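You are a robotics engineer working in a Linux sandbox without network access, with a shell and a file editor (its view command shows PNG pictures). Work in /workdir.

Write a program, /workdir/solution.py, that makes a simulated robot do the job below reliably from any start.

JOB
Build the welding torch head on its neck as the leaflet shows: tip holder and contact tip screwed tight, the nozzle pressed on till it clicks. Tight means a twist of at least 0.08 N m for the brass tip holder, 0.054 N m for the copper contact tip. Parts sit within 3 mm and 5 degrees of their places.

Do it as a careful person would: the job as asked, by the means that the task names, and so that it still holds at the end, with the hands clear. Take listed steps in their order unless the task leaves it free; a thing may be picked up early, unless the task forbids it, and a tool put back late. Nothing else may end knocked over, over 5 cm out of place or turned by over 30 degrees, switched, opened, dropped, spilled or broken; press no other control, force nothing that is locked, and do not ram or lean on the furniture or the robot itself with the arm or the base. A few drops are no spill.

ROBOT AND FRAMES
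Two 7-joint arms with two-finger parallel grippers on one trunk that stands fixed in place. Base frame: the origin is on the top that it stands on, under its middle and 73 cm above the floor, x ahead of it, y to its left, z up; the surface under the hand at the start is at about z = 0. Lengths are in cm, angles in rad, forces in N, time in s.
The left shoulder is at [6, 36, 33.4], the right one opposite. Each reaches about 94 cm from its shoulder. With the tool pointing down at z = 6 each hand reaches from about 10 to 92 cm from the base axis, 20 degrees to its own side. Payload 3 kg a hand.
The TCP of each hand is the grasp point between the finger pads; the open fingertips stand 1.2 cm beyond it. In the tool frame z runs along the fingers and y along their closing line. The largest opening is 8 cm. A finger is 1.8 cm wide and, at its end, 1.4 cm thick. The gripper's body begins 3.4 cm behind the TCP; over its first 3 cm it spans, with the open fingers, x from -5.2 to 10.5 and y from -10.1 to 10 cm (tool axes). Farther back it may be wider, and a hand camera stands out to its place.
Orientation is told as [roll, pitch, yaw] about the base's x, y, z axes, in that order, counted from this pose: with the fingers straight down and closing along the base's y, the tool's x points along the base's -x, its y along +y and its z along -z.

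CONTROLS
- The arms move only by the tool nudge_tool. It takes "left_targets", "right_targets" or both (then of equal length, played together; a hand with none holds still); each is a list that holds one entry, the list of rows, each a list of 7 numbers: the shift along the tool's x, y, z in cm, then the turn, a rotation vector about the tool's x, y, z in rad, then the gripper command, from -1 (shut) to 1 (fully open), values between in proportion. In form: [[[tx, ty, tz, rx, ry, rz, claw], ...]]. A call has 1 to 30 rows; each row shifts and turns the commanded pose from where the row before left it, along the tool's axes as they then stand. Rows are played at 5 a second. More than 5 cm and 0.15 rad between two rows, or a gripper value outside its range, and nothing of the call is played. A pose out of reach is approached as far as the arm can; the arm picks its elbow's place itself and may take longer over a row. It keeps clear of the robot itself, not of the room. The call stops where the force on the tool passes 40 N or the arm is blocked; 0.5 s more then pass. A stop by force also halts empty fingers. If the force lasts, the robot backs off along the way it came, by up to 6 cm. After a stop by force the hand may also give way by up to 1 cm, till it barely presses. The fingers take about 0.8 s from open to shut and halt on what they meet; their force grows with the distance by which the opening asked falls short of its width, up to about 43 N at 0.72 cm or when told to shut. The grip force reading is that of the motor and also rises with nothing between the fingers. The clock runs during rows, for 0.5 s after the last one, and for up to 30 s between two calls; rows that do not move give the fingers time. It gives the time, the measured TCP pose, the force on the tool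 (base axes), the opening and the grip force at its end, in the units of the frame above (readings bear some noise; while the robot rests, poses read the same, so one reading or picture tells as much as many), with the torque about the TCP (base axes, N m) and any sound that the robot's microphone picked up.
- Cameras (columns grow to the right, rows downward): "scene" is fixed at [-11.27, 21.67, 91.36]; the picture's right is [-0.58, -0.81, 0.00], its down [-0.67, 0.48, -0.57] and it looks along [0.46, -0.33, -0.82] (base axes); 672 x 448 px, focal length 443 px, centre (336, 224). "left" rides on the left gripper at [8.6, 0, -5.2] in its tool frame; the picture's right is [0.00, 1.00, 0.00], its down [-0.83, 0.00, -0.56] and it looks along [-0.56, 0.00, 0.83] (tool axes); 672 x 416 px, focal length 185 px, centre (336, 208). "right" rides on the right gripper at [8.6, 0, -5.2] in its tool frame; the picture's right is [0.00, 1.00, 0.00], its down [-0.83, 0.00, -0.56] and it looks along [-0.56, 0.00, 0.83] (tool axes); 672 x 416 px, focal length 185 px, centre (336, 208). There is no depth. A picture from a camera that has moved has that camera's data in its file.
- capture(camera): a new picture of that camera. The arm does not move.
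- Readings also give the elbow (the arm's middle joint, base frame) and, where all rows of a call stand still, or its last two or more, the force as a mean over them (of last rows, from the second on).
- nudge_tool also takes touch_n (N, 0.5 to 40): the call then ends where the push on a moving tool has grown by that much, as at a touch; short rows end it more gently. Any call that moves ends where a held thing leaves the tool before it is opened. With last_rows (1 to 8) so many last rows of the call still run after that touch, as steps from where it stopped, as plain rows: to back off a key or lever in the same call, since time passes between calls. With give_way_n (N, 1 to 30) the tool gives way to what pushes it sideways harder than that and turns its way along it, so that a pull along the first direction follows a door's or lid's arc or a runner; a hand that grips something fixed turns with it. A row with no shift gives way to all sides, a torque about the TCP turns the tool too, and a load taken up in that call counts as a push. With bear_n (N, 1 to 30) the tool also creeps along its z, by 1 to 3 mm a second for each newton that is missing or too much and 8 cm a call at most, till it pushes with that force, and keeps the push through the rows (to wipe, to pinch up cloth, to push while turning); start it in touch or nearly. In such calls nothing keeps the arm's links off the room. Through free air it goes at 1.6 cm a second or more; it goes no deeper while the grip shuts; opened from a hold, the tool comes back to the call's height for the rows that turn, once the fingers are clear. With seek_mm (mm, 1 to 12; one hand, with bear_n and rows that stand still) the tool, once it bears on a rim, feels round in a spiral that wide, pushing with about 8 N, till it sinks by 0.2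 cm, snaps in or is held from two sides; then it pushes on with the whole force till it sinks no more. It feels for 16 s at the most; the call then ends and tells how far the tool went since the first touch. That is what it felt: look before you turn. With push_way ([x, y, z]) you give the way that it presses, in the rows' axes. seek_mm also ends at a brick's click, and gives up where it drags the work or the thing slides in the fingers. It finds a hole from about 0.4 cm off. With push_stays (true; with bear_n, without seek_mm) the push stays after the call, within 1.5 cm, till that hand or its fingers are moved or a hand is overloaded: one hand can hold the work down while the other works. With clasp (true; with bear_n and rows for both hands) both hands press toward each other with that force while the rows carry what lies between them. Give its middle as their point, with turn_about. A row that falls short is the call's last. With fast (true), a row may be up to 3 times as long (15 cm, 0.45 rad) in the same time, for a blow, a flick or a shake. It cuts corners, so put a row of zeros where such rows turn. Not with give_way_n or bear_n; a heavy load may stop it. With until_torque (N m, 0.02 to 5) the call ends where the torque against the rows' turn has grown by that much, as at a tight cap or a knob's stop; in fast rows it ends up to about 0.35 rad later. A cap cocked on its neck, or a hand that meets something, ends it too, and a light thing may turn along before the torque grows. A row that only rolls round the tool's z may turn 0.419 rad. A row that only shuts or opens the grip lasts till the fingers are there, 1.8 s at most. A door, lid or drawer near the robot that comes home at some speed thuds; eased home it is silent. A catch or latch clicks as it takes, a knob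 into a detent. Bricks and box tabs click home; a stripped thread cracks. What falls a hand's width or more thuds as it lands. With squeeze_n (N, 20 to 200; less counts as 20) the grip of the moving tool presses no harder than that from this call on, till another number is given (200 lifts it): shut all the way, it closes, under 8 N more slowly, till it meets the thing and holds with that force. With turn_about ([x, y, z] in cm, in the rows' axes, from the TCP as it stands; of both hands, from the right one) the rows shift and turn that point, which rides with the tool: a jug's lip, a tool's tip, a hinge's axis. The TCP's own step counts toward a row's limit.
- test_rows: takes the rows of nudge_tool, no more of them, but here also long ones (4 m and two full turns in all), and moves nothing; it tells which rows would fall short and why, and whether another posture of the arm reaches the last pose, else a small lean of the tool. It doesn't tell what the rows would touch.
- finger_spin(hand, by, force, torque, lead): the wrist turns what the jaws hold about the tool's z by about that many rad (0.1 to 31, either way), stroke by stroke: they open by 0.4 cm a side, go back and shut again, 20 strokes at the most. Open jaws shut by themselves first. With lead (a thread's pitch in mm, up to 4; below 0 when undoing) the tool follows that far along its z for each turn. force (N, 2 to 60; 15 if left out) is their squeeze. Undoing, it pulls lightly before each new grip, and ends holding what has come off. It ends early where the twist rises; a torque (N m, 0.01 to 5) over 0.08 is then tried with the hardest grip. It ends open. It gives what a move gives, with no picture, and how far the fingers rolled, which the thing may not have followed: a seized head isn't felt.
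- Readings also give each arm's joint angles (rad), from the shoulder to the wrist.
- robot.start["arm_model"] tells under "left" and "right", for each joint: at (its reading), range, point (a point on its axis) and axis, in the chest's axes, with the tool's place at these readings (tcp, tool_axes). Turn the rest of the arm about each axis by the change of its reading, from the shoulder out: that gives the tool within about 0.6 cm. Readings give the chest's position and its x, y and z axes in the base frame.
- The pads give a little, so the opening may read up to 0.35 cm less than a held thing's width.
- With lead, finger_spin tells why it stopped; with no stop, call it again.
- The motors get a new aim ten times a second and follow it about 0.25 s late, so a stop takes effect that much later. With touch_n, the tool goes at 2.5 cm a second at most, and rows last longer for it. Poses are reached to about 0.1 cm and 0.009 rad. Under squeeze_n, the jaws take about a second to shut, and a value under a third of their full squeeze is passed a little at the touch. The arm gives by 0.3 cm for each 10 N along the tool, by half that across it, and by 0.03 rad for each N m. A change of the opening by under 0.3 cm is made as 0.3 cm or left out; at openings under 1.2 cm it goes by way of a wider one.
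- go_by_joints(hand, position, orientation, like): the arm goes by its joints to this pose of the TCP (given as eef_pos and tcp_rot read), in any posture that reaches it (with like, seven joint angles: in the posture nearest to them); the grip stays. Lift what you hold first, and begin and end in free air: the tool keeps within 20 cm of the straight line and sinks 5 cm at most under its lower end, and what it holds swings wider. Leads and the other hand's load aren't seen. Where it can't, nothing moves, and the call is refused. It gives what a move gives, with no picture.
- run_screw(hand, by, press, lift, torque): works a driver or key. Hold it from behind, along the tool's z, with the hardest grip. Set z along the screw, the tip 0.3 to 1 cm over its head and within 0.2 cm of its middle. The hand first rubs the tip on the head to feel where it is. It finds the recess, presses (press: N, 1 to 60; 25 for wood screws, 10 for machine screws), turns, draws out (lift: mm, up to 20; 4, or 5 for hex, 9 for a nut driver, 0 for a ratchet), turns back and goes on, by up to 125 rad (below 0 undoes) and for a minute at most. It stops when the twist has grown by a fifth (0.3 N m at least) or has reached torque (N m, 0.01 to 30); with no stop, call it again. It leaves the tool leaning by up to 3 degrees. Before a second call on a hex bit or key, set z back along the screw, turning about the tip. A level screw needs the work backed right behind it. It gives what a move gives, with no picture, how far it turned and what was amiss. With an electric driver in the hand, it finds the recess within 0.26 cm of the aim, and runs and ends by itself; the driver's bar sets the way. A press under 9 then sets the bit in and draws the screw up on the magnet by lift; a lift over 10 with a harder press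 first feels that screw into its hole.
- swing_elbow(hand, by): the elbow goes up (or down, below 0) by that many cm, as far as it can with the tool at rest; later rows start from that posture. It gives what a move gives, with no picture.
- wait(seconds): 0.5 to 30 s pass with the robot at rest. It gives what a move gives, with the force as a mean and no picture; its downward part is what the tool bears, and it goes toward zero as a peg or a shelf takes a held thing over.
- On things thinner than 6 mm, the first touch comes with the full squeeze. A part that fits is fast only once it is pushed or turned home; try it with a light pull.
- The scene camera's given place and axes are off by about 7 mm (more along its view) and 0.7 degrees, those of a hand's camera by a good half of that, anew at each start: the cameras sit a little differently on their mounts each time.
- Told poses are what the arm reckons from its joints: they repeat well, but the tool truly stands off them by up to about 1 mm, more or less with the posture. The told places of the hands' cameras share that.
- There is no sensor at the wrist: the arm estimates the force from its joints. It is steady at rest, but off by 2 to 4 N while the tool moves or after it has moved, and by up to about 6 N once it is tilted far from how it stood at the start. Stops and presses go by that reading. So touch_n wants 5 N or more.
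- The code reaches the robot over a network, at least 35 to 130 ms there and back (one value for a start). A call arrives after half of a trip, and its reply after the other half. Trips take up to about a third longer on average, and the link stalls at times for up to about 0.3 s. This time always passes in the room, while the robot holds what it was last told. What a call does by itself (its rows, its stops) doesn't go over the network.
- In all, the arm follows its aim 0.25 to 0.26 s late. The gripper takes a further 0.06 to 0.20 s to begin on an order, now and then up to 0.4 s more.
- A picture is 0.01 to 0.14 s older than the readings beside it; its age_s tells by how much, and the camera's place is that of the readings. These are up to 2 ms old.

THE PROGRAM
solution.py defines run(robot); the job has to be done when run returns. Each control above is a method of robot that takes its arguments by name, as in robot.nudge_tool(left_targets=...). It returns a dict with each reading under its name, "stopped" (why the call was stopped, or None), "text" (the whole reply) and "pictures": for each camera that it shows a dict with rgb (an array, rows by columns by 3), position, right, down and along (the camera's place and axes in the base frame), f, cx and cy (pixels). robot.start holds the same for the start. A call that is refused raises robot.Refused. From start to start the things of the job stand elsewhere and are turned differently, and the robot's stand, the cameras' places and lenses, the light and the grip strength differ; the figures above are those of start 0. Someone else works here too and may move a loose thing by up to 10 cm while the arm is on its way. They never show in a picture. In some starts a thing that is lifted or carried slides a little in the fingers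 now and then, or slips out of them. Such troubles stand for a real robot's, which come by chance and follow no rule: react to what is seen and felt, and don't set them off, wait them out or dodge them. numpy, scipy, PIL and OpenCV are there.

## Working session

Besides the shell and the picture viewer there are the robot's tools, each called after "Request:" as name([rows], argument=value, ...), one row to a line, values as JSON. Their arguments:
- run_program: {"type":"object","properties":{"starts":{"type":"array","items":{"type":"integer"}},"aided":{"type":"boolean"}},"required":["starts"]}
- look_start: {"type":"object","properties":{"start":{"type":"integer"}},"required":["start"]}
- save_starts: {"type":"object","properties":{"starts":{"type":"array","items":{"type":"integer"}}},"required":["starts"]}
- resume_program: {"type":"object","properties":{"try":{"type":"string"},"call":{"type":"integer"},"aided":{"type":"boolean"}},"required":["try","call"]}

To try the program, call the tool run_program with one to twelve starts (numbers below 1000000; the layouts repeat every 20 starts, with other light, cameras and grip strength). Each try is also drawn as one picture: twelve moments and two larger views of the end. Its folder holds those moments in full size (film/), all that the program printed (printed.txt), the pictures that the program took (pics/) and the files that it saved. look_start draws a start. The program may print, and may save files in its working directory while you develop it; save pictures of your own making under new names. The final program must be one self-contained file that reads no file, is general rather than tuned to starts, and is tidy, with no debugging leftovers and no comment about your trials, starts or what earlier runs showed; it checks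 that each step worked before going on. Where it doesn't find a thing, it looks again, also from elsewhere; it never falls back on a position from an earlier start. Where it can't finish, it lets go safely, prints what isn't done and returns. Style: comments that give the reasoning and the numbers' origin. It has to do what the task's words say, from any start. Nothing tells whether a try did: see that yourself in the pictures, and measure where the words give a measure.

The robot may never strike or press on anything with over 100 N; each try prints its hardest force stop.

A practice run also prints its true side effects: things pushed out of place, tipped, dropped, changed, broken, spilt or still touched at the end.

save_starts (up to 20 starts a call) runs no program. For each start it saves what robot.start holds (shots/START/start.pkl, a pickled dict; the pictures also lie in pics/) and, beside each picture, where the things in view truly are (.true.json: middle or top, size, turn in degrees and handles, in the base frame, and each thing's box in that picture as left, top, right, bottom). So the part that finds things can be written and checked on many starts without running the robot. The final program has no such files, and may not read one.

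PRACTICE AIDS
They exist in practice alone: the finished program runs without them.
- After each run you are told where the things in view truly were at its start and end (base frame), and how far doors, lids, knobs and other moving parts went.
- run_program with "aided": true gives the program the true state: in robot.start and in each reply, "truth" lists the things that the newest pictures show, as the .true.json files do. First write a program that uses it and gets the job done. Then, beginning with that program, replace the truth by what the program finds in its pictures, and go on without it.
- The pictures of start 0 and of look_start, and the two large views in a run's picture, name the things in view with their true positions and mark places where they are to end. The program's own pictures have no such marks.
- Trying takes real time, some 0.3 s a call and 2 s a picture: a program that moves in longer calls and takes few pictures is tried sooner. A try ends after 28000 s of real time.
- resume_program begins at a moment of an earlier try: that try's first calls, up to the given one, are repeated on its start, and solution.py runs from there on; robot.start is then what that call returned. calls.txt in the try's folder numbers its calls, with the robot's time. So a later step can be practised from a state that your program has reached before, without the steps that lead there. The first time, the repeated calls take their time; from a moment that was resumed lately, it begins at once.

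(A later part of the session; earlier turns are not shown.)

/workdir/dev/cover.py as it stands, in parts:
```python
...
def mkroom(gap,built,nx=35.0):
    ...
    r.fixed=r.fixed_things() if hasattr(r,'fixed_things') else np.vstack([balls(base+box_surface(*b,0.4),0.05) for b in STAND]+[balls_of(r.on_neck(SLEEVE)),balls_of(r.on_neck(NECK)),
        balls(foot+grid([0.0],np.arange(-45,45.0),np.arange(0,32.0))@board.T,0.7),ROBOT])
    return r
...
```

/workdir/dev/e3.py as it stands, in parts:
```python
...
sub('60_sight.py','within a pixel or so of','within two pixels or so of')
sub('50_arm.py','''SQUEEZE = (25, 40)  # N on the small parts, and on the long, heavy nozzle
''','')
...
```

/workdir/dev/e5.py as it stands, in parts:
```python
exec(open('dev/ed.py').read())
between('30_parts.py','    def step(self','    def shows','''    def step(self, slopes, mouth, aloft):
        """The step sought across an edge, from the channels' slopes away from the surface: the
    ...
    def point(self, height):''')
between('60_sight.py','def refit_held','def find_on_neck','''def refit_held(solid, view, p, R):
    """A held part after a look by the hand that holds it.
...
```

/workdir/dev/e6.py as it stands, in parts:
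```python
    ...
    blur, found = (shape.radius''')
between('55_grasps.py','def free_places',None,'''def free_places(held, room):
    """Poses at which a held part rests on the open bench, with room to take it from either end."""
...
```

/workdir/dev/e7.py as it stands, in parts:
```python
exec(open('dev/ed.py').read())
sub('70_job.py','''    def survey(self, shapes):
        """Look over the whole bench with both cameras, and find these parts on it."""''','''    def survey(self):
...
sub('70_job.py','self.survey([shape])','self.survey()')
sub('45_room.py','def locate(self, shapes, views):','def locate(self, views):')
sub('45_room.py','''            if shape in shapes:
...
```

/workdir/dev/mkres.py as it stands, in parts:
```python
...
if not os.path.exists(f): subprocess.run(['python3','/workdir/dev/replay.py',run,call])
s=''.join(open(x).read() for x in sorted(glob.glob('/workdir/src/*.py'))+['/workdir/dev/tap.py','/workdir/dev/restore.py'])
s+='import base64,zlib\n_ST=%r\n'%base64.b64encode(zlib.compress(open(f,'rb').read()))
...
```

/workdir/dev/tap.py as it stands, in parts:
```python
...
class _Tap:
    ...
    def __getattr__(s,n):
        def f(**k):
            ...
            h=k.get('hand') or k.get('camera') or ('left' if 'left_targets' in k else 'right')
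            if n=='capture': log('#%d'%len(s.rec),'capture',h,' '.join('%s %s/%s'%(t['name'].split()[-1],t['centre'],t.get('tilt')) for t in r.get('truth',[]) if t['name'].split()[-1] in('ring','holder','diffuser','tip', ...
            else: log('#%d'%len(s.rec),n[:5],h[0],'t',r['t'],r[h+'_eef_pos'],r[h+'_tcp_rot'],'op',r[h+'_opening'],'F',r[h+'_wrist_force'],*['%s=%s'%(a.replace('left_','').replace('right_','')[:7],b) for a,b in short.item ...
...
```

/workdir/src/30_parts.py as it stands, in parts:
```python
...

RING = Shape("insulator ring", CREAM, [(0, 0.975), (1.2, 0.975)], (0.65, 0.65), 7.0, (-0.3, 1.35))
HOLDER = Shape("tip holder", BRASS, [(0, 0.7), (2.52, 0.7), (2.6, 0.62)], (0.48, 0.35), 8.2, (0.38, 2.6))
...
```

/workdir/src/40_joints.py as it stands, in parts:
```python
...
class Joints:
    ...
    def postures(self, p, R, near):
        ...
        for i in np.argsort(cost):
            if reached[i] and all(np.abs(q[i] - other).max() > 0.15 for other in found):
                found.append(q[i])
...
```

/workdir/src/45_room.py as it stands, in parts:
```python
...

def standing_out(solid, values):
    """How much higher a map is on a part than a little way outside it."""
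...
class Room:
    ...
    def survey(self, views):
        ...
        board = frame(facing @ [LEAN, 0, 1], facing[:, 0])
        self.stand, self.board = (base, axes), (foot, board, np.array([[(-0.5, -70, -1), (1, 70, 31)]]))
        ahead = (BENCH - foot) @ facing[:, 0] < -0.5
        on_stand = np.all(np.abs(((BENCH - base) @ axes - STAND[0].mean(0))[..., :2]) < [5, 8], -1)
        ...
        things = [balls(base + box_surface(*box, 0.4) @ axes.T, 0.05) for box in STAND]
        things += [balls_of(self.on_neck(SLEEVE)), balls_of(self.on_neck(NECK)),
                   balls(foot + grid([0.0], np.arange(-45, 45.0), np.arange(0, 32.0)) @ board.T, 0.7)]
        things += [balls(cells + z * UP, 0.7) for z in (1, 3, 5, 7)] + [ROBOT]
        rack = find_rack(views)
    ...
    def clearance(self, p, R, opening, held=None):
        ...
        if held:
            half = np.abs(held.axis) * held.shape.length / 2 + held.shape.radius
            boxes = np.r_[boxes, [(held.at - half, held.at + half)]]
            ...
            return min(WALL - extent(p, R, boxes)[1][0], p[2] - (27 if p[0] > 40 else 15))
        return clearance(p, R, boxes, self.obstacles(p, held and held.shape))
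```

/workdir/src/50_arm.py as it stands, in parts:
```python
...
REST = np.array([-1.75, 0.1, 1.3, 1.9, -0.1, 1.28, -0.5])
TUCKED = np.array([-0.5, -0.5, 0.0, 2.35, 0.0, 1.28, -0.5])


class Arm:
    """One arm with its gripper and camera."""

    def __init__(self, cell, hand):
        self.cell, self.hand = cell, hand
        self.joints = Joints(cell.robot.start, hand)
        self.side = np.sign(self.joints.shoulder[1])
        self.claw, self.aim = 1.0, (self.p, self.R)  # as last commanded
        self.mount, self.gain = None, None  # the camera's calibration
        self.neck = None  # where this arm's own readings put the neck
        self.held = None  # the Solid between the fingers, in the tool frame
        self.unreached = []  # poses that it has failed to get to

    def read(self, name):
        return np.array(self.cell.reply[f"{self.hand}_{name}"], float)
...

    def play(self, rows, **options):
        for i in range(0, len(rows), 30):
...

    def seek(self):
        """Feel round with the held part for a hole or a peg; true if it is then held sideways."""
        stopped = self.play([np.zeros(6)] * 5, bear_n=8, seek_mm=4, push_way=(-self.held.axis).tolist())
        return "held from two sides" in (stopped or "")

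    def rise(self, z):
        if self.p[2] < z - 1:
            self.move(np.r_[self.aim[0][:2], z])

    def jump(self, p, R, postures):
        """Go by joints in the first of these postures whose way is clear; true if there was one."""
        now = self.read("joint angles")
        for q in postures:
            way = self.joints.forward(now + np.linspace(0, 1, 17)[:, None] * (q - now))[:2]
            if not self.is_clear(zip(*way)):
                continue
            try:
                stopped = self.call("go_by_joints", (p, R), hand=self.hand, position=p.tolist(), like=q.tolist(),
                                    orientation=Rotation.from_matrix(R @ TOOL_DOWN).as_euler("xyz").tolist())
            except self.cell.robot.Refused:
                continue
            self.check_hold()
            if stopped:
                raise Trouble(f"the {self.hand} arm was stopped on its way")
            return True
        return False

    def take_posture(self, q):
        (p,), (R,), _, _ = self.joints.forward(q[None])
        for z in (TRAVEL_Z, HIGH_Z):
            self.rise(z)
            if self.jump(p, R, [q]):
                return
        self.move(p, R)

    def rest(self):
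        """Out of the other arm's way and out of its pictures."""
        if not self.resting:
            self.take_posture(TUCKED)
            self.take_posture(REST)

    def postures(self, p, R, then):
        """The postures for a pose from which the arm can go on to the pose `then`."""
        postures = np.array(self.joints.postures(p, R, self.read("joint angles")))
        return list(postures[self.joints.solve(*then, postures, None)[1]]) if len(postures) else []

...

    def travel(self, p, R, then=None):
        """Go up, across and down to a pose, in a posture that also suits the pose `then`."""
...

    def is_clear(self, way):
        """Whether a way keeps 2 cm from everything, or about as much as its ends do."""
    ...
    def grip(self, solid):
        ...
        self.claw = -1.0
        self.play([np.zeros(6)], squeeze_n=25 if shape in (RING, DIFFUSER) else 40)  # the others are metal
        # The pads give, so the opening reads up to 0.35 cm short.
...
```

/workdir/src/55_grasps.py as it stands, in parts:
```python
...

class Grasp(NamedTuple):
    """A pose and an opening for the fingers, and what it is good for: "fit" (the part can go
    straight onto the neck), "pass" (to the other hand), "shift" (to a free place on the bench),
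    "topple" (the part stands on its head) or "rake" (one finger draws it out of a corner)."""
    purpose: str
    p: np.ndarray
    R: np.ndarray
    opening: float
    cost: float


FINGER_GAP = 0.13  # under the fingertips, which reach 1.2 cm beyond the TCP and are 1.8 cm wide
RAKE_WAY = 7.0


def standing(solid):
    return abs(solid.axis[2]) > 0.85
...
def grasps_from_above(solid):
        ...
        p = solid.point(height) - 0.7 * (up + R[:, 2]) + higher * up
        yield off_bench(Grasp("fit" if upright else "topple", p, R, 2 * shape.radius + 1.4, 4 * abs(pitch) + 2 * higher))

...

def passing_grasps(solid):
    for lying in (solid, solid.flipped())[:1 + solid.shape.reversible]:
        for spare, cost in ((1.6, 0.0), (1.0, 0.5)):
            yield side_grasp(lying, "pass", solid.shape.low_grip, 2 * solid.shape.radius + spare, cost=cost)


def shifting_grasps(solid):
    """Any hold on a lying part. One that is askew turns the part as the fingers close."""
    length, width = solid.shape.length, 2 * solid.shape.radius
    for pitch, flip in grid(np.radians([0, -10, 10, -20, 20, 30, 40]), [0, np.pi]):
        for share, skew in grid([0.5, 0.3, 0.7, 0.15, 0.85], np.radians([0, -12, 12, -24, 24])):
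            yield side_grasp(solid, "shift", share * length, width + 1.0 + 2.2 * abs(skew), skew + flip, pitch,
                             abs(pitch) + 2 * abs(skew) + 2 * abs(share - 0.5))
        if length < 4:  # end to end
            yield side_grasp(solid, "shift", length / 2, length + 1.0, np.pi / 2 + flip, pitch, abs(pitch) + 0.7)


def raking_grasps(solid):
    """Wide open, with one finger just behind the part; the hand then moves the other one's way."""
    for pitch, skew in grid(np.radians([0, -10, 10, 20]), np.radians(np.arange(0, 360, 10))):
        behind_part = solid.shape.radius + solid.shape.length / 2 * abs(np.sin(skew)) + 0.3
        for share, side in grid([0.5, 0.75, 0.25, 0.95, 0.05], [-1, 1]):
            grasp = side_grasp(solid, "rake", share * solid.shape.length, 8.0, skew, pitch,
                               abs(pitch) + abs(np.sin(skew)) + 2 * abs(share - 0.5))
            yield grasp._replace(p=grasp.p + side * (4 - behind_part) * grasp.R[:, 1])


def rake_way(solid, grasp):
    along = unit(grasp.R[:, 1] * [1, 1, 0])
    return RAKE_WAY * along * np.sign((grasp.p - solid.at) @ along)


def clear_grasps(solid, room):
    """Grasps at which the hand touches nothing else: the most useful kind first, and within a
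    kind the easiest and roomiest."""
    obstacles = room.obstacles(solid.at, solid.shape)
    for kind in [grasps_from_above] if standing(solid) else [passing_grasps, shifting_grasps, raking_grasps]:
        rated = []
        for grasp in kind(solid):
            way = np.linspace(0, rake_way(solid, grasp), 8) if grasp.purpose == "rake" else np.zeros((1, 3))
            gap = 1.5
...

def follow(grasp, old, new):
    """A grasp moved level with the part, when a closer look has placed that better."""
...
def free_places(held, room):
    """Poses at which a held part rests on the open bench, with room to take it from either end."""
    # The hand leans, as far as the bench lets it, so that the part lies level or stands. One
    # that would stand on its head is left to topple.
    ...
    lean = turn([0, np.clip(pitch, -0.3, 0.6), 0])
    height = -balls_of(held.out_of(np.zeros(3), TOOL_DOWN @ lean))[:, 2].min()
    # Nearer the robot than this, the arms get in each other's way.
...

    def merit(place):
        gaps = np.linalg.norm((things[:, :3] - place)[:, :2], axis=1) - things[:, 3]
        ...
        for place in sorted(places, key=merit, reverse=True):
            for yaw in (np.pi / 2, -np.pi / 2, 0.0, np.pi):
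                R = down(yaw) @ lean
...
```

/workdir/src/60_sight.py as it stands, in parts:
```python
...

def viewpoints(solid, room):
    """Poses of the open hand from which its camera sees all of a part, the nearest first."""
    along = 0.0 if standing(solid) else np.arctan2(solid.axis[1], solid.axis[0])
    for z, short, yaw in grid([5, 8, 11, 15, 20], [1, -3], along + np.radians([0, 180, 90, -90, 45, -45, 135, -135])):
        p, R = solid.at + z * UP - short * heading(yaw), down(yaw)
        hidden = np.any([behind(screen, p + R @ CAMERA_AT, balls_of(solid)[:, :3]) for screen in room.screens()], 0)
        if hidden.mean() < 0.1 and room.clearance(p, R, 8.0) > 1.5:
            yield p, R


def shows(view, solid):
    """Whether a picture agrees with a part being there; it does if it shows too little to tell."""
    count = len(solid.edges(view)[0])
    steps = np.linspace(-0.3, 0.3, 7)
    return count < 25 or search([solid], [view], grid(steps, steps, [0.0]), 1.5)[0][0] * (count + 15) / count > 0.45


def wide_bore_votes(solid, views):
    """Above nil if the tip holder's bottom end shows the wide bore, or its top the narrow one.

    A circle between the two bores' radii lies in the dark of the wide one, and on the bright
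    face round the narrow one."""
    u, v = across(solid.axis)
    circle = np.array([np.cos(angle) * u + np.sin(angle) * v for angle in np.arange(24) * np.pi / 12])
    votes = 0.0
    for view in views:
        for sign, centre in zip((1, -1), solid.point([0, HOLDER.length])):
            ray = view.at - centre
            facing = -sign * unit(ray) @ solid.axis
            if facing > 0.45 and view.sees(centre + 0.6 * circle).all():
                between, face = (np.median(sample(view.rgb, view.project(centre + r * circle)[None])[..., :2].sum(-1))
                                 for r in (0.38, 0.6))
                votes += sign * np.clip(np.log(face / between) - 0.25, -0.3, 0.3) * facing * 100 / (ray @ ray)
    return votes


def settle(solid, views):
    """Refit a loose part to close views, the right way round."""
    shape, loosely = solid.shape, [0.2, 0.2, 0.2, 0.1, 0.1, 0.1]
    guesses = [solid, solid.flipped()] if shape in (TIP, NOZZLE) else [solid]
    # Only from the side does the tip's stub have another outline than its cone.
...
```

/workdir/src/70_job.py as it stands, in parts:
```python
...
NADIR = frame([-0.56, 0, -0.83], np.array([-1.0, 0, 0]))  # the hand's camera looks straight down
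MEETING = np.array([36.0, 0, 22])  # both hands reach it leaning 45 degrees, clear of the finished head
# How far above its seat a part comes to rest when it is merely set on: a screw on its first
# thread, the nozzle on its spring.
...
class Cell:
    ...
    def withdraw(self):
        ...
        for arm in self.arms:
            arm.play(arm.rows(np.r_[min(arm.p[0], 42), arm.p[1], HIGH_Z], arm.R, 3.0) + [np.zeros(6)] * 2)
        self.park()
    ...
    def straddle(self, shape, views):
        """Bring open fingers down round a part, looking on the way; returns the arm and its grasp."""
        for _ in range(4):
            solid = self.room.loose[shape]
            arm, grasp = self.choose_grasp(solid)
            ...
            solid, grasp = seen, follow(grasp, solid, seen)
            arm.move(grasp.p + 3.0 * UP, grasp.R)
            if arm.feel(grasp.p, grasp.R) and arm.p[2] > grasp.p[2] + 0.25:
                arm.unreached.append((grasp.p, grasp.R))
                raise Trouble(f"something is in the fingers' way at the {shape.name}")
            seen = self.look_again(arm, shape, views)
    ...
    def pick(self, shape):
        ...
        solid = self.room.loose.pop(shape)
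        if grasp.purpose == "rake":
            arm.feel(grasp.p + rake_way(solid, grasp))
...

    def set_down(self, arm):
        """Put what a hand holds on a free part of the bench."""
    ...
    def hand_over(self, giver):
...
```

```bash
cd /workdir; grep -rl "test_rows" --include=*.txt --include=*.py . 2>/dev/null | head; grep -rh -A3 "test_rows" runs/*/printed.txt runs/*/log.txt runs/*/calls.txt 2>/dev/null | head -20 | cut -c1-400; grep -n -A32 ">> hand_over" runs/032_start21/log.txt | head -48 | cut -c1-150
```

```text
./dev/q1.py
./dev/lib.py
./runs/024_start72/solution.py
./runs/023_start52/solution.py
./runs/017_start10/calls.txt
./runs/017_start10/solution.py
./runs/023_start49/solution.py
./runs/023_start45/solution.py
./runs/023_start59/solution.py
./runs/024_start64/solution.py
6 10.9 s test_rows
7 13.4 s go_by_joints
8 15.5 s go_by_joints
9 15.6 s test_rows
10 17.8 s go_by_joints
11 20.4 s go_by_joints
12 20.5 s test_rows
13 23.0 s go_by_joints
14 25.8 s go_by_joints
15 25.9 s test_rows
16 28.7 s go_by_joints
17 30.2 s go_by_joints
18 30.3 s test_rows
19 31.9 s go_by_joints
20 33.8 s go_by_joints
21 33.9 s test_rows
22 35.9 s go_by_joints
23 38.4 s go_by_joints
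24 38.5 s test_rows
25 40.9 s go_by_joints
275:>> hand_over (, right)
276-#210 go_by r t 427.8 [36.02, 0.02, 21.99] [0.005, -0.778, 1.569] op 1.3 F [-0.2, -0.4, -0.9] 
277-#211 nudge r t 429.2 [36.01, 0.05, 21.98] [0.0, -0.787, 1.571] op 1.3 F [-1.4, -0.6, -1.6] targets=4 
278-#212 capture right ring [32.0, -3.0, 7.6]/0 diffuser [25.4, 4.5, 1.1]/0 holder [36.0, 1.1, 22.1]/45 tip [16.5, 19.8, 0.5]/90 nozzle [32.3, -17.7, 
279-  = refit_held (holder@[36.01  1.18 22.13]/[-0.    0.71  0.71], v212, [36.01  0.05 21.98], [[ 0.   -1.   -0.  ] [-0.71 -0.    0.71] [-0.71 -0.   -
280-#213 nudge l t 430.7 [54.93, 62.12, 37.81] [-0.032, 0.056, -0.087] op 3.43 F [0.6, -0.6, -2.1] targets=1 
281-#214 go_by l t 433.4 [41.38, 55.31, 41.86] [0.007, -0.01, 0.003] op 3.43 F [2.5, 0.1, 0.1] 
282-#215 go_by l t 436.1 [36.02, 4.29, 29.46] [0.0, -0.78, -1.567] op 3.43 F [1.0, 0.1, -1.0] 
283-#216 nudge l t 437.4 [36.05, 4.31, 29.47] [-0.001, -0.78, -1.567] op 3.43 F [1.1, 0.1, -1.0] targets=4 
284-#217 nudge l t 438.8 [36.05, 4.31, 29.47] [-0.001, -0.78, -1.567] op 3.43 F [1.0, 0.1, -0.9] targets=4 
285-#218 capture left ring [32.0, -3.0, 7.6]/0 diffuser [25.4, 4.5, 1.1]/0 holder [36.0, 1.1, 22.1]/45 tip [16.5, 19.8, 0.5]/90 nozzle [32.3, -17.7, 1
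286-  = wide_bore_votes (holder@[36.04  1.05 22.21]/[-0.    0.72  0.7 ], (v218)) -> -0.008 0.0s
287-#219 nudge l t 442.2 [36.02, 4.92, 25.96] [-0.782, -0.195, -0.187] op 3.43 F [-0.9, -0.8, -0.6] targets=14 
288-#220 capture left ring [32.0, -3.0, 7.6]/0 diffuser [25.4, 4.5, 1.1]/0 holder [36.0, 1.1, 22.1]/45 tip [16.5, 19.8, 0.5]/90 nozzle [32.3, -17.7, 1
289-  = wide_bore_votes (holder@[36.04  0.99 22.17]/[-0.    0.72  0.69], (v218, v220)) -> -0.017 0.0s
290-#221 nudge l t 445.7 [36.05, 4.95, 25.96] [0.002, -0.805, -1.572] op 3.43 F [-0.3, -0.3, -0.6] targets=14 
291-#222 capture left ring [32.0, -3.0, 7.6]/0 diffuser [25.4, 4.5, 1.1]/0 holder [36.0, 1.1, 22.1]/45 tip [16.5, 19.8, 0.5]/90 nozzle [32.3, -17.7, 1
292-  = wide_bore_votes (holder@[36.04  0.98 22.17]/[-0.01  0.72  0.69], (v218, v220, v222)) -> -0.011 0.0s
293-#223 nudge l t 447.4 [36.0, 2.08, 23.19] [0.002, -0.805, -1.572] op 3.43 F [0.9, -0.8, 1.8] targets=5 
294-#224 capture left ring [32.0, -3.0, 7.6]/0 diffuser [25.4, 4.5, 1.1]/0 holder [36.0, 1.1, 22.1]/45 tip [16.5, 19.8, 0.5]/90 nozzle [32.3, -17.7, 1
295-  = wide_bore_votes (holder@[36.04  0.96 22.15]/[-0.01  0.72  0.69], (v218, v220, v222, v224)) -> 0.155 0.0s
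296-#225 nudge l t 449.0 [35.99, 2.09, 23.19] [0.002, -0.805, -1.564] op 3.43 F [1.2, -1.2, 1.1] targets=4 
297-#226 nudge l t 450.1 [36.0, 2.08, 23.19] [0.002, -0.805, -1.562] op 1.3 F [1.8, -1.3, 0.4] targets=1 squeeze=40 
298-  = grip holder@[36.04  0.96 22.15]/[-0.01  0.72  0.69] held holder@[-0.03  0.    1.53]/[ 0. -0. -1.]
299-#227 nudge r t 451.1 [36.01, 0.05, 21.98] [0.0, -0.787, 1.571] op 2.91 F [-1.9, -0.5, -1.4] targets=1 
300-#228 nudge r t 452.8 [35.99, -4.93, 26.86] [0.0, -0.787, 1.572] op 2.91 F [-0.5, 1.8, -1.4] targets=6 
301-#229 go_by r t 456.1 [41.39, -55.36, 41.89] [-0.005, -0.012, 0.002] op 2.91 F [-0.6, -0.4, -1.1] 
302-#230 go_by r t 458.8 [54.99, -62.1, 37.78] [0.031, 0.058, 0.085] op 2.91 F [-1.1, -1.3, -3.0] 
303->> put_on (, left)
304-#231 go_by l t 463.1 [31.97, -2.94, 20.96] [0.004, 0.002, -0.502] op 1.3 F [1.3, -0.2, -0.8] 
305-#232 nudge l t 464.9 [32.0, -3.01, 13.77] [0.004, 0.0, -0.502] op 1.3 F [1.5, -0.1, -0.5] targets=6 
306-#233 capture left ring [32.0, -3.0, 7.6]/0 diffuser [25.4, 4.5, 1.1]/0 holder [32.0, -3.0, 12.3]/1 tip [16.5, 19.8, 0.5]/90 nozzle [32.3, -17.7, 1
307-  = refit_held (holder@[32.03 -3.02 12.24]/[-0. -0.  1.], v233, [32.   -3.01 13.77], [[-0.88  0.48  0.  ] [ 0.48  0.88  0.  ] [-0.    0.   -1.  ])
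--
428:>> hand_over (, right)
429-#323 go_by r t 741.9 [36.03, 0.02, 21.99] [-0.002, -0.786, 1.573] op 0.83 F [-1.7, 0.7, -0.7] 
430-#324 nudge r t 743.3 [36.02, 0.04, 21.99] [-0.004, -0.786, 1.574] op 0.83 F [-1.8, 0.7, -0.7] targets=4 
431-#325 capture right ring [32.0, -3.0, 7.6]/0 diffuser [32.0, -3.0, 9.3]/0 holder [32.0, -3.0, 9.5]/0 tip [36.0, 1.3, 22.1]/45 nozzle [32.3, -17.7, 
432-  = refit_held (tip@[36.02  1.42 22.04]/[-0.    0.7   0.71], v325, [36.02  0.04 21.99], [[ 0.   -1.    0.  ] [-0.71 -0.    0.71] [-0.71 -0.   -0.7
433-#326 nudge l t 744.6 [54.96, 62.14, 37.84] [-0.031, 0.054, -0.082] op 3.02 F [1.2, 0.3, -0.3] targets=1 
434-#327 go_by l t 747.3 [41.37, 55.31, 41.9] [0.009, -0.012, 0.001] op 3.02 F [1.6, 0.2, -0.9] 
435-#328 go_by l t 750.0 [35.96, 4.44, 29.31] [0.003, -0.785, -1.569] op 3.02 F [0.2, 0.1, 1.5] 
436-#329 nudge l t 751.3 [35.99, 4.46, 29.31] [0.0, -0.786, -1.567] op 3.02 F [0.2, 0.1, 1.6] targets=4 
437-#330 nudge l t 752.7 [35.99, 4.46, 29.31] [0.0, -0.786, -1.567] op 3.02 F [0.3, 0.1, 1.6] targets=4 
438-#331 capture left ring [32.0, -3.0, 7.6]/0 diffuser [32.0, -3.0, 9.3]/0 holder [32.0, -3.0, 9.5]/0 tip [36.0, 1.3, 22.1]/45 nozzle [32.3, -17.7, 1
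439-#332 nudge l t 756.1 [36.02, 5.01, 25.92] [-0.768, -0.192, -0.194] op 3.02 F [0.0, 0.9, 0.4] targets=14 
440-#333 capture left ring [32.0, -3.0, 7.6]/0 diffuser [32.0, -3.0, 9.3]/0 holder [32.0, -3.0, 9.5]/0 tip [36.0, 1.3, 22.1]/45 nozzle [32.3, -17.7, 1
441-#334 nudge l t 759.6 [36.0, 5.08, 25.87] [0.005, -0.791, -1.569] op 3.02 F [2.2, -1.3, -1.2] targets=14 
```

```bash
cd /workdir; grep -n "test_rows" dev/q1.py dev/lib.py | cut -c1-260; grep -n -i -m6 "row" runs/017_start10/printed.txt runs/017_start10/log.txt 2>/dev/null| cut -c1-400; ls runs/017_start10; python3 - <<'E'
import pickle,glob
for f in sorted(glob.glob('/workdir/runs/0[12]*/rec.pkl')):
    try: st,rec=pickle.load(open(f,'rb'))
    except Exception as e: continue
    t=[r for r in rec if r[0]=='test_rows']
    if t:
        print(f,len(t)); seen=set()
        for n,k,r in t:
            key=r['text'][:30] if isinstance(r,dict) else r
            if key not in seen: seen.add(key); print('  ',[a for a in r if not a.startswith(('left','right'))],r.get('stopped'),r['text'][:400])
        break
E
```

```text
dev/q1.py:13:                t=robot.test_rows(right_targets=[[[0,0,12.6/6,0,0,0,1]]*6])
dev/lib.py:47:        if isinstance(r,tuple) or n=='test_rows': continue
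runs/017_start10/log.txt:13:(11.8, 14.5) 180 0.0 OK [ 1.46  0.2   0.    2.37 -0.    0.57 -1.68] [ 1.4   0.2   0.06  2.37 -0.02  0.57 -1.67] [8.01, -21.61, 62.7] None {'stopped': None, 'text': 'every row is in reach', 'every row is in reach': '', 'truth': [{'name': 'insulator ring', 'centre': [34.7, 23.9, 0.6], 'size': [2.0, 1.9, 1.2], 'yaw': 117.0, 'tilt': 0, 'foot_top_z': [0.0, 1.2]}, {'name': 'g
runs/017_start10/log.txt:15:(11.8, 14.5) 180 -6.0 OK [ 0.7   0.28  0.73  2.36 -0.33  0.6  -1.45] [ 0.7   0.28  0.74  2.36 -0.34  0.6  -1.45] [13.59, -22.4, 62.12] None {'stopped': None, 'text': 'every row is in reach', 'every row is in reach': '', 'truth': [{'name': 'insulator ring', 'centre': [34.7, 23.9, 0.6], 'size': [2.0, 1.9, 1.2], 'yaw': 117.0, 'tilt': 0, 'foot_top_z': [0.0, 1.2]}, {'name': 
runs/017_start10/log.txt:17:(11.8, 14.5) 180 -12.0 OK [ 0.36  0.44  1.07  2.34 -0.64  0.68 -1.24] [ 0.36  0.44  1.06  2.34 -0.63  0.68 -1.25] [19.5, -23.28, 60.3] None {'stopped': None, 'text': 'every row is in reach', 'every row is in reach': '', 'truth': [{'name': 'insulator ring', 'centre': [34.7, 23.9, 0.6], 'size': [2.0, 1.9, 1.2], 'yaw': 117.0, 'tilt': 0, 'foot_top_z': [0.0, 1.2]}, {'name': 
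runs/017_start10/log.txt:19:(11.8, 14.5) 180 -18.0 OK [ 0.19  0.66  1.25  2.31 -0.9   0.83 -1.07] [ 0.2   0.64  1.24  2.31 -0.88  0.81 -1.09] [25.01, -24.21, 57.21] None {'stopped': None, 'text': 'every row is in reach', 'every row is in reach': '', 'truth': [{'name': 'insulator ring', 'centre': [34.7, 23.9, 0.6], 'size': [2.0, 1.9, 1.2], 'yaw': 117.0, 'tilt': 0, 'foot_top_z': [0.0, 1.2]}, {'name'
runs/017_start10/log.txt:21:(11.8, 14.5) 90 0.0 OK [ 1.46  0.2   0.    2.37 -0.    0.57 -0.11] [ 1.41  0.21  0.05  2.37 -0.03  0.57 -0.09] [7.98, -21.59, 62.59] None {'stopped': None, 'text': 'every row is in reach', 'every row is in reach': '', 'truth': [{'name': 'insulator ring', 'centre': [34.7, 23.9, 0.6], 'size': [2.0, 1.9, 1.2], 'yaw': 117.0, 'tilt': 0, 'foot_top_z': [0.0, 1.2]}, {'name': 'g
runs/017_start10/log.txt:23:(11.8, 14.5) 90 -6.0 OK [ 0.7   0.28  0.73  2.36 -0.33  0.6   0.12] [ 0.71  0.28  0.72  2.36 -0.33  0.6   0.12] [13.48, -22.31, 62.09] None {'stopped': None, 'text': 'every row is in reach', 'every row is in reach': '', 'truth': [{'name': 'insulator ring', 'centre': [34.7, 23.9, 0.6], 'size': [2.0, 1.9, 1.2], 'yaw': 117.0, 'tilt': 0, 'foot_top_z': [0.0, 1.2]}, {'name': 
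calls.txt
film
film.png
log.pkl
log.txt
pics
printed.txt
solution.py
```

```bash
cd /workdir; rm -rf src_bak043; cp -r src src_bak043; cat > /tmp/e1.py <<'E'
exec(open('/workdir/dev/ed.py').read())
# ---- sight
between('60_sight.py','def wide_bore_votes','def settle','''def wide_bore_votes(solid, views):
    """Above nil if the tip holder's bottom end shows the wide bore, or its top the narrow one.

    Outward from a dark mouth the picture brightens: 0.40 cm from the axis at the wide bore, 0.26 cm
    at the narrow one. From afar, blur makes the wide one look narrow, so near views count far more."""
    u, v = across(solid.axis)
    circle = np.array([np.cos(angle) * u + np.sin(angle) * v for angle in np.arange(24) * np.pi / 12])
    shifts = grid(*[np.linspace(-0.1, 0.1, 7)] * 2) @ [u, v]
    circles = shifts[:, None, None] + np.array([0.35, 0.45, 0.21, 0.31])[:, None, None] * circle
    votes = 0.0
    for sign, centre in zip((1, -1), solid.point([0, HOLDER.length])):
        facing = [view for view in views
                  if -sign * unit(view.at - centre) @ solid.axis > 0.45 and view.sees(centre + 0.6 * circle).all()]
        if facing:
            view = min(facing, key=lambda view: np.linalg.norm(view.at - centre))
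            green = np.log(sample(view.rgb, view.project(centre + circles))[..., 1] + 3)
            wide, narrow = np.median(green[:, 1::2] - green[:, ::2], 2).max(0)
            likeness = (wide - narrow) / (abs(wide) + abs(narrow) + 0.02)  # over 0.1 if wide, under -0.35 if not
            votes += sign * (likeness + 0.15) * (10 / np.linalg.norm(view.at - centre)) ** 8
    return votes


''')
between('60_sight.py','def viewpoints','def shows','''def viewpoints(solid, room):
    """Poses of the open hand from which its camera sees a part, the nearest first; last those
    from which the stand hides some of it."""
    along = 0.0 if standing(solid) else np.arctan2(solid.axis[1], solid.axis[0])
    yaws, second_best = along + np.radians([0, 180, 90, -90, 45, -45, 135, -135]), []
    for z, short, yaw in grid([5, 8, 11, 15, 20], [1, -3], yaws):
        p, R = solid.at + z * UP - short * heading(yaw), down(yaw)
        hidden = np.any([behind(screen, p + R @ CAMERA_AT, balls_of(solid)[:, :3]) for screen in room.screens()], 0)
        if hidden.mean() < 0.6 and room.clearance(p, R, 8.0) > 1.5:
            if hidden.mean() < 0.1:
                yield p, R
            else:
                second_best.append((p, R))
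    yield from second_best


''')
# ---- grasps
between('55_grasps.py','class Grasp','def standing','''class Grasp(NamedTuple):
    """A pose and an opening for the fingers, and what it is good for: "fit" (the part can go
    straight onto the neck), "pass" (to the other hand), "shift" (to a free place on the bench,
    and into a better pose) or "drag" (a fingertip draws it out of a corner, along `way`)."""
    purpose: str
    p: np.ndarray
    R: np.ndarray
    opening: float
    cost: float
    way: np.ndarray = None


FINGER_GAP = 0.13  # under the fingertips, which reach 1.2 cm beyond the TCP and are 1.8 cm wide


''')
sub('55_grasps.py','"fit" if upright else "topple"','"fit" if upright else "shift"')
between('55_grasps.py','def passing_grasps','def follow','''def passing_grasps(solid):
    if solid.shape.low_grip:
        for lying in (solid, solid.flipped())[:1 + solid.shape.reversible]:
            for spare, cost in ((1.6, 0.0), (1.0, 0.5)):
                yield side_grasp(lying, "pass", solid.shape.low_grip, 2 * solid.shape.radius + spare, cost=cost)


def shifting_grasps(solid):
    """Any hold on a lying part. One that is askew turns the part as the fingers close."""
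    length, width = solid.shape.length, 2 * solid.shape.radius
    for pitch, flip in grid(np.radians([0, -10, 10, -20, 20, 30, 40]), [0, np.pi]):
        for share, skew in grid([0.5, 0.3, 0.7, 0.15, 0.85], np.radians([0, -12, 12, -24, 24])):
            yield side_grasp(solid, "shift", share * length, width + 1.0 + 2.2 * abs(skew), skew + flip, pitch,
                             abs(pitch) + 2 * abs(skew) + 3 * abs(share - 0.5))
        if length < 4:  # end to end; beside a wall, with only one half of the pads
            grasp = side_grasp(solid, "shift", length / 2, length + 1.0, np.pi / 2 + flip, pitch, abs(pitch) + 0.7)
            for aside in (0.0, -0.3, 0.3, -0.55, 0.55):
                yield grasp._replace(p=grasp.p + aside * np.cross(UP, solid.axis), cost=grasp.cost + 2 * abs(aside))


def freedom(points, things):
    """The room for a hand round some places, up to 6 cm: the level gap to each thing, less its height."""
    gaps = np.linalg.norm((things[:, :3] - points[..., None, :])[..., :2], axis=-1) - things[:, 3]
    return min(np.min(gaps - np.minimum(things[:, 2], 5)), 6)


def dragging_grasps(solid, things):
    """A fingertip pressed on a part draws it along, as the pad grips better than the bench does.
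    Across its axis a lying part rolls instead: half as far as the finger goes, and as far again
    along the fingertip, which limits the way. The tips of both shut fingers serve, or one open one."""
    shape, rolls = solid.shape, not standing(solid)
    along = unit(solid.axis * [1, 1, 0]) if rolls else heading(0)
    aside, spine = np.cross(UP, along), solid.point([0, shape.length / 2, shape.length])
    tops = (solid.point(np.array([0.5, 0.28, 0.72]) * shape.length) + shape.radius * UP if rolls
            else [solid.at + shape.length / 2 * UP])
    for yaw, pitch, finger in grid(np.radians(np.arange(0, 360, 30)), np.radians([0, -20, 20]), [0, -1, 1]):
        if rolls and pitch and abs(np.sin(yaw)) > 0.1:
            continue  # the edge of a leaning fingertip has to lie across the part
        R = turn(yaw * UP) @ frame(-UP, -along) @ turn([0, pitch, 0])
        tip = R @ [-0.9 * np.sign(pitch), 4.65 * finger, 1.2]
        half = np.min([0.9, 0.7 if finger else 1.4] / (np.abs(aside @ R[:, :2]) + 1e-6)) - 0.25
        rollings = [(0, 0), (0, half), (-half, 2 * half)] if rolls else [(0, 0), (0, 3), (0, 6)]
        for slide, side, k in grid([0, -3, 3, -6, 6], [-1, 1], range(3)):
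            begin, far = side * np.array(rollings[int(k)])
            if slide or far:
                cost = abs(pitch) + abs(finger) / 2 - freedom(spine + slide * along + far * aside, things)
                for top in tops:
                    yield Grasp("drag", top + begin * aside - tip, R, 8.0 * abs(finger), cost,
                                slide * along + (1 + rolls) * far * aside)


def clear_grasps(solid, room):
    """Grasps at which the hand touches nothing else: the most useful kind first, and within a
    kind the easiest and roomiest."""
    things = room.obstacles(solid.at, solid.shape)

    def gap(grasp, shift=0.0):
        return min(clearance(grasp.p + shift, grasp.R, gripper_boxes(grasp.opening), things), 1.5)

    for kind in [grasps_from_above] if standing(solid) else [passing_grasps, shifting_grasps]:
        clear = [grasp for grasp in kind(solid) if gap(grasp) > 0.05]
        yield from sorted(clear, key=lambda grasp: grasp.cost - gap(grasp))
    for grasp in sorted(dragging_grasps(solid, things), key=lambda grasp: grasp.cost):
        if all(gap(grasp, share * grasp.way) > 0.05 for share in np.linspace(0, 1, 7)):
            yield grasp


''')
between('55_grasps.py','    # The hand leans, as far as the bench lets it','    height = -balls_of','''    # The hand leans, as far as the bench lets it, so that the part lies level or stands. One that
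    # would stand on its head, or a ring on its edge, is leant beyond its balance and left to topple.
    pitch = -((np.arctan2(held.axis[0], held.axis[2]) + np.pi / 4) % (np.pi / 2) - np.pi / 4)
    if abs(held.axis[1]) > 0.85:
        pitch = 0.0
    elif abs(held.axis[0]) > 0.7 if held.shape is RING else held.axis[2] > 0.7 and not held.shape.reversible:
        pitch += 0.7
    lean = turn([0, np.clip(pitch, -0.3, 0.7), 0])
''')
between('55_grasps.py','    def merit(place):','            for yaw in (np.pi / 2','''    places = sorted(places, key=lambda place: 0.1 * np.linalg.norm(place - [28, 0, 0]) - freedom(place, things))
    for least in (1.5, 0.3):
        for place in places:
''')
sub('55_grasps.py','held.shape)\n\n    places = sorted','held.shape)\n    places = sorted')
sub('30_parts.py','(0.65, 0.65), 7.0, (-0.3, 1.35))','(0.65, 0.65), 7.0, (None, 1.35))')
sub('45_room.py','half = np.abs(held.axis) * held.shape.length / 2 + held.shape.radius','half = np.abs(held.axis) * held.shape.length / 2 + np.sqrt(np.abs(1 - held.axis ** 2)) * held.shape.radius')
E
python3 /tmp/e1.py; cat > /tmp/c1.py <<'E'
__name__='x'; exec(open('/workdir/dev/cover.py').read())
import sys
study(sys.argv[1].split(','),PARTS,12)
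E
(OMP_NUM_THREADS=1 python3 /tmp/c1.py plate,near > /tmp/c1a.txt 2>&1 &) ; (OMP_NUM_THREADS=1 python3 /tmp/c1.py edge,foot,behind > /tmp/c1b.txt 2>&1 &); sleep 100; cat /tmp/c1a.txt /tmp/c1b.txt
```

```text
plate   ring dddfffffffff 0.9s hold dddddsssssss 1.2s diff dddfffpsssss 0.8s tip --ddddssssss 2.0s nozz dddddpssssss 1.0s
near    ring fffffffffffs 0.5s hold dppppppsssss 0.4s diff dfppppppssss 0.4s tip pppppsssssss 0.4s nozz dpppppssssss 0.5s
edge    ring ffffffffffss 0.4s hold ssssssssssss 0.7s diff ffssssssssss 0.6s tip ssssssssssss 0.6s nozz ddddpsssssss 0.9s
```

```bash
cd /workdir; cat > /tmp/e2.py <<'E'
exec(open('/workdir/dev/ed.py').read())
sub('40_joints.py','''            if reached[i] and all(''','''            # With the upper arm twisted further, the arm can hardly get from one place to the next.
            if reached[i] and abs(q[i, 2]) < 1.3 and all(''')
sub('50_arm.py','''TUCKED = np.array([-0.5, -0.5, 0.0, 2.35, 0.0, 1.28, -0.5])
''','''TUCKED = np.array([-0.5, -0.5, 0.0, 2.35, 0.0, 1.28, -0.5])
STILL = [np.zeros(6)]  # a row without a move


def line(start, end, step, roll=0.0):
    """Poses along the straight line from one to another, `step` cm and 0.12 rad apart at most.
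    The tool tilts and rolls the shortest way, and then rolls by `roll` more."""
    (p, R), (q, S) = start, end
    tilt = bend(R[:, 2], S[:, 2])
    tilt, roll = rotvec_of(tilt), rotvec_of((tilt @ R).T @ S) + [0, 0, roll]
    n = int(np.ceil(max(np.linalg.norm(q - p) / step, np.linalg.norm(tilt + R @ roll) / 0.12, 1)))
    return [(p + t * (q - p), turn(t * tilt) @ R @ turn(t * roll)) for t in np.linspace(0, 1, n + 1)]


def rows_through(poses):
    return [np.r_[(q - p) @ R, rotvec_of(R.T @ S)] for (p, R), (q, S) in zip(poses, poses[1:])]
''')
between('50_arm.py','    def play(self','    def seek','''    def targets(self, rows):
        return {f"{self.hand}_targets": [[[*map(float, row), self.claw] for row in rows]]}

    def play(self, rows, **options):
        for i in range(0, len(rows), 30):
            p, R = self.aim
            for row in rows[i:i + 30]:
                p, R = p + R @ row[:3], R @ turn(row[3:])
            stopped = self.call("nudge_tool", (p, R), **self.targets(rows[i:i + 30]), **options)
            if stopped:
                return stopped
        return None

    def rows(self, p, R=None, step=3.0):
        """Rows along the straight line to a pose."""
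        return rows_through(line(self.aim, (p, self.aim[1] if R is None else R), step))

    def follow(self, way):
        """Go through poses in free air; three still rows let the arm settle."""
        stopped = self.play(rows_through(way) + 3 * STILL)
        self.check_hold()
        if stopped or np.linalg.norm(self.p - way[-1][0]) > 0.4 or angle_between(self.R, way[-1][1]) > 0.04:
            raise Trouble(f"the {self.hand} hand did not get where it was sent")

    def move(self, p, R=None):
        self.follow(line(self.aim, (p, self.aim[1] if R is None else R), 3.0))

    def feel(self, p, R=None, force=7.0):
        """Go slowly toward a pose until something pushes back; true if it did.

        The force estimate wanders by up to 4 N on the move, so 7 N is a sure touch."""
        return bool(self.play(self.rows(p, R, 0.3) + 2 * STILL, touch_n=force))

''')
between('50_arm.py','    def rise(self','    def postures(self','''    def rise(self, z):
        """Straight up, as far as the arm can."""
        if self.p[2] < z - 1:
            self.play(self.rows(np.r_[self.aim[0][:2], z]) + STILL)
            self.check_hold()

    def jump(self, p, R, postures, checked=True):
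        """Go by joints in the first of these postures whose way is clear; true if there was one."""
        now = self.read("joint angles")
        for q in postures:
            way = self.joints.forward(now + np.linspace(0, 1, 17)[:, None] * (q - now))[:2]
            # Where the joints' even way sinks more than 5 cm, the robot takes one of its own.
            if checked and (way[0][:, 2].min() < min(self.p[2], p[2]) - 5 or not self.is_clear(zip(*way))):
                continue
            try:
                stopped = self.call("go_by_joints", (p, R), hand=self.hand, position=p.tolist(), like=q.tolist(),
                                    orientation=Rotation.from_matrix(R @ TOOL_DOWN).as_euler("xyz").tolist())
            except self.cell.robot.Refused:
                continue
            self.check_hold()
            if stopped:
                raise Trouble(f"the {self.hand} arm was stopped on its way")
            return True
        return False

    def take_posture(self, q):
        (p,), (R,), _, _ = self.joints.forward(q[None])
        for z in (TRAVEL_Z, HIGH_Z):
            self.rise(z)
            if self.jump(p, R, [q]):
                return
        # From high up and close in, any way that the robot may choose keeps off the bench and the wall.
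        self.play(self.rows(np.r_[min(self.p[0], 30), self.p[1], HIGH_Z]))
        if not self.jump(p, R, [q], checked=False):
            self.move(p, R)

    def rest(self):
        """Out of the other arm's way and out of its pictures."""
        if not self.resting:
            self.take_posture(TUCKED)
            self.take_posture(REST)

''')
between('50_arm.py','    def travel(self','    def is_clear','''    def swing(self, p, R, then):
        """Get over a place by joints, high up; false if no way is clear. Failing all else, the
        wide swing is made close in, where it doesn't near the wall."""
        for z, way in ((TRAVEL_Z, []), (HIGH_Z, []), (HIGH_Z, [np.array([26, p[1] / 2, HIGH_Z])])):
            self.rise(z)
            if all(self.jump(at, R, self.postures(at, R, then)) for at in way + [np.r_[p[:2], max(p[2], z)]]):
                return True
        return False

    def glide(self, p, R, then):
        """Get over a place in a straight line, no higher than need be, so that a part that slips
        out doesn't fall far; false if no way is clear. The wrist may have to roll the long way round."""
        for z, roll in grid([5, 8, 11, 14, 17, TRAVEL_Z, HIGH_Z], [0, -2 * np.pi, 2 * np.pi]):
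            start = np.r_[self.aim[0][:2], max(self.aim[0][2], z)], self.aim[1]
            way = line(start, (np.r_[p[:2], max(p[2], z)], R), 3.0, roll)
            if len(way) < 52 and all(self.cell.room.clearance(*pose, self.opening, self.held) > 1.2 for pose in way):
                rows = rows_through([self.aim, *way[:-1:2], way[-1], then])
                if "every row is in reach" in self.cell.robot.test_rows(**self.targets(rows))["text"]:
                    self.follow(line(self.aim, start, 3.0) + [start] + way)
                    return True
        return False

    def travel(self, p, R, then=None):
        """Go up, across and down to a pose, in a posture that also suits the pose `then`."""
        held, ways = self.held, [self.glide, self.swing] if self.held else [self.swing, self.glide]
        if self.resting:
            self.take_posture(TUCKED)
        try:
            if not self.is_near(p, R) and not any(way(p, R, then or (p, R)) for way in ways):
                self.take_posture(TUCKED)
                if not any(way(p, R, then or (p, R)) for way in ways):
                    raise Trouble(f"the {self.hand} arm finds no clear way")
            self.move(p, R)
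        except Trouble:
            if self.held is held:  # a slip says nothing about the pose
                self.unreached.append((p, R))
            raise

    def is_near(self, p, R):
        """Whether a short straight move through free air leads to a pose."""
        return (np.linalg.norm(p - self.p) < 12 and angle_between(self.R, R) < 0.6
                and self.is_clear(line(self.aim, (p, R), 1.0)))

''')
s=open('/workdir/src/50_arm.py').read().replace('[np.zeros(6)] * 5','5 * STILL').replace('self.play([np.zeros(6)]','self.play(STILL'); open('/workdir/src/50_arm.py','w').write(s)
sub('50_arm.py','''squeeze_n=25 if shape in (RING, DIFFUSER) else 40)  # the others are metal''','''squeeze_n=25 if shape in (RING, DIFFUSER) else 40)  # the others are metal''')
# ---- job
sub('70_job.py','''MEETING = np.array([36.0, 0, 22])  # both hands reach it leaning 45 degrees, clear of the finished head
''','')
sub('70_job.py','''arm.play(arm.rows(np.r_[min(arm.p[0], 42), arm.p[1], HIGH_Z], arm.R, 3.0) + [np.zeros(6)] * 2)''','''arm.play(arm.rows(np.r_[min(arm.p[0], 42), arm.p[1], HIGH_Z]) + 2 * STILL)''')
sub('70_job.py','''            arm.move(grasp.p + 3.0 * UP, grasp.R)
''','''            arm.move(grasp.p + 3.0 * UP, grasp.R)
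            if grasp.purpose == "drag":
                return arm, grasp
''')
between('70_job.py','        if grasp.purpose == "rake":','    def set_down','''        if grasp.purpose != "drag":
            arm.grip(solid)
        elif arm.feel(grasp.p - 0.5 * UP):
            # After a touch the hand barely presses; 0.2 cm deeper it presses with some 5 N.
            deeper = arm.aim[0] - 0.2 * UP, arm.aim[1]
            arm.play(rows_through([arm.aim] + line(deeper, (deeper[0] + grasp.way, deeper[1]), 0.3)), touch_n=15)
        arm.rise(grasp.p[2] + 3.5)
        return arm, grasp.purpose

''')
sub('70_job.py','''        giver.travel(MEETING, frame([0, -giver.side, -1], np.array([0, giver.side, -1.0])))
''','''        # Here both hands can lean by 45 degrees, and keep clear of what is built.
        meeting = np.array([36.0, 0, max(15, self.room.top + 6.5)])
        giver.travel(meeting, frame([0, -giver.side, -1], np.array([0, giver.side, -1.0])))
''')
sub('70_job.py','''        for _ in range(4):
            arm, purpose = self.pick(shape)''','''        for _ in range(6):
            arm, purpose = self.pick(shape)''')
sub('70_job.py','for attempt in range(8):','for attempt in range(15):')
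sub('70_job.py','arm.rows(arm.p - 5 * arm.R[:, 2], arm.R, 1.0)','arm.rows(arm.p - 5 * arm.R[:, 2], step=1.0)')
sub('/workdir/dev/tap.py',"            if n=='capture':","            if n=='test_rows': log('#%d'%len(s.rec),'test',h[0],r['text'][:140].replace('\\n',' '))\n            elif n=='capture':")
E
python3 /tmp/e2.py; ./mk.sh dev/tap.py; cat /tmp/c1a.txt /tmp/c1b.txt; grep -n "np.zeros(6)" src/50* src/70*
```

```text
plate   ring dddfffffffff 0.9s hold dddddsssssss 1.2s diff dddfffpsssss 0.8s tip --ddddssssss 2.0s nozz dddddpssssss 1.0s
near    ring fffffffffffs 0.5s hold dppppppsssss 0.4s diff dfppppppssss 0.4s tip pppppsssssss 0.4s nozz dpppppssssss 0.5s
edge    ring ffffffffffss 0.4s hold ssssssssssss 0.7s diff ffssssssssss 0.6s tip ssssssssssss 0.6s nozz ddddpsssssss 0.9s
src/50_arm.py:16:STILL = [np.zeros(6)]  # a row without a move
```

```bash
cd /workdir; sleep 120; cat /tmp/c1b.txt; ps aux | grep c1.py | head -3 | cut -c1-150; python3 - <<'E'
import json
for s in (0,3,9):
    import glob
    f=glob.glob(f'/workdir/shots/{s}/pics/*scene*.true.json')[0]
    d=json.load(open(f)); d=d if isinstance(d,list) else d.get('things',d)
    print([ (t['name'],t.get('centre') or t.get('top'),t['size'],t.get('yaw')) for t in d if 'leaf' in t['name'] or 'stand' in t['name'] or 'neck' in t['name']], [t['name'] for t in d])
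E
```

```text
edge    ring ffffffffffss 0.4s hold ssssssssssss 0.7s diff ffssssssssss 0.6s tip ssssssssssss 0.6s nozz ddddpsssssss 0.9s
agent     7159  0.0  0.0   4320  2704 ?        S    09:33   0:00 grep c1.py
[('torch head leaflet', [55.4, -0.9, 13.3], [42.0, 19.3, 26.5], -89.0), ('power board leaflet', [62.4, -60.0, 13.3], [42.0, 19.3, 26.5], -90.0)] ['insulator ring', 'gas diffuser', 'brass tip holder', 'copper contact tip', 'gas nozzle', 'torch head leaflet', 'power board leaflet', 'board relay', 'striped capacitor', 'board relay', 'striped capacitor', 'pink parts pad', 'ring choke', 'striped capacitor']
[('torch head leaflet', [60.0, 8.1, 13.3], [42.0, 19.3, 26.5], -84.0), ('power board leaflet', [62.4, -45.0, 13.3], [42.0, 19.3, 26.5], -90.0)] ['insulator ring', 'gas diffuser', 'brass tip holder', 'copper contact tip', 'gas nozzle', 'torch head leaflet', 'striped capacitor', 'board relay', 'striped capacitor', 'board relay', 'pink parts pad', 'power board leaflet', 'striped capacitor', 'ring choke', 'contact tip rack']
[('power board leaflet', [57.4, -60.0, 13.3], [42.0, 19.3, 26.5], -90.0), ('torch head leaflet', [54.3, -5.9, 13.3], [42.0, 19.3, 26.5], -93.0)] ['insulator ring', 'gas diffuser', 'brass tip holder', 'copper contact tip', 'gas nozzle', 'power board leaflet', 'board relay', 'striped capacitor', 'board relay', 'torch head leaflet', 'striped capacitor', 'pink parts pad', 'ring choke', 'striped capacitor']
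```

```bash
cd /workdir; pkill -f c1.py; cat > /tmp/e3.py <<'E'
exec(open('/workdir/dev/ed.py').read())
between('55_grasps.py','        rollings = [','def clear_grasps','''        for top, begin in [(top, begin) for top in tops for begin in ((0, -half, half) if rolls else (0,))]:
            p = top + begin * aside - tip
            if clearance(p, R, gripper_boxes(8.0 * abs(finger)), things) > 0.05:
                for slide, far in grid(slides, [0, -half - begin, half - begin] if rolls else slides)[1:]:
                    gain = freedom(spine + slide * along + far * aside, things)
                    yield Grasp("drag", p, R, 8.0 * abs(finger), abs(pitch) + abs(finger) / 2 - gain,
                                slide * along + (1 + rolls) * far * aside)


''')
sub('55_grasps.py','shape, rolls = solid.shape, not standing(solid)','shape, rolls, slides = solid.shape, not standing(solid), [0, -3, 3, -6, 6]')
sub('55_grasps.py','for share in np.linspace(0, 1, 7)):','for share in np.linspace(1, 0, 7)):')
E
python3 /tmp/e3.py; python3 - <<'E'
exec(open('/workdir/dev/st.py').read())
import json,re
for f in sorted(glob.glob('/workdir/runs/*/state*.pkl')):
    run,call=re.findall(r'runs/(.*)/state(\d+)',f)[0]; s=int(run.split('start')[1])%20
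    try: c=state(run,call)
    except Exception as e: continue
    if not c.room.neck: continue
    d=json.load(open(glob.glob(f'/workdir/shots/{s}/pics/*scene*.true.json')[0])); d=d if isinstance(d,list) else d.get('things',d)
    t=[t for t in d if t['name']=='torch head leaflet'][0]; foot,B,_=c.room.board
    n=unit(B[:,0]*[1,1,0]); print(run,call,'%.2f'%((np.array(t['centre'])-foot)@n),'yaw %.1f'%np.degrees(np.arctan2(n[1],n[0])),t['yaw']+90)
E
```

```text
028_start10 318 10.04 yaw -9.0 -9.0
028_start10 338 10.04 yaw -9.0 -9.0
028_start10 343 10.04 yaw -9.0 -9.0
031_start12 164 10.16 yaw -6.0 -6.0
031_start3 334 10.14 yaw 4.5 6.0
031_start3 336 10.14 yaw 4.5 6.0
032_start0 126 10.14 yaw 3.0 1.0
032_start0 87 10.14 yaw 3.0 1.0
032_start21 207 9.94 yaw 0.0 0.0
032_start9 183 9.98 yaw -3.0 -3.0
```

```bash
cd /workdir; cat > /tmp/e4.py <<'E'
exec(open('/workdir/dev/ed.py').read())
sub('45_room.py','[(-0.5, -70, -1), (1, 70, 31)]','[(0, -70, -1), (1, 70, 31)]')
sub('45_room.py','@ facing[:, 0] < -0.5','@ facing[:, 0] < -0.2')
sub('45_room.py','''        things += [balls_of(self.on_neck(SLEEVE)), balls_of(self.on_neck(NECK)),
                   balls(foot + grid([0.0], np.arange(-45, 45.0), np.arange(0, 32.0)) @ board.T, 0.7)]
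''','''        face = grid([0.7], np.arange(-45, 45.0), np.arange(0, 32.0))  # no margin at the foot, where a part may lie
        things += [balls(foot + face @ board.T, np.interp(face[:, 2], [1, 5], [0.6, 1.4])),
                   balls_of(self.on_neck(SLEEVE)), balls_of(self.on_neck(NECK))]
''')
sub('/workdir/dev/cover.py',"balls(foot+grid([0.0],np.arange(-45,45.0),np.arange(0,32.0))@board.T,0.7)","balls(foot+(face:=grid([0.7],np.arange(-45,45.0),np.arange(0,32.0)))@board.T,np.interp(face[:,2],[1,5],[0.6,1.4]))")
E
python3 /tmp/e4.py; ./mk.sh dev/tap.py; (OMP_NUM_THREADS=1 timeout 900 python3 /tmp/c1.py foot,behind,plate > /tmp/c1b.txt 2>&1 &) ; sleep 1
```

```text
(no output)
```

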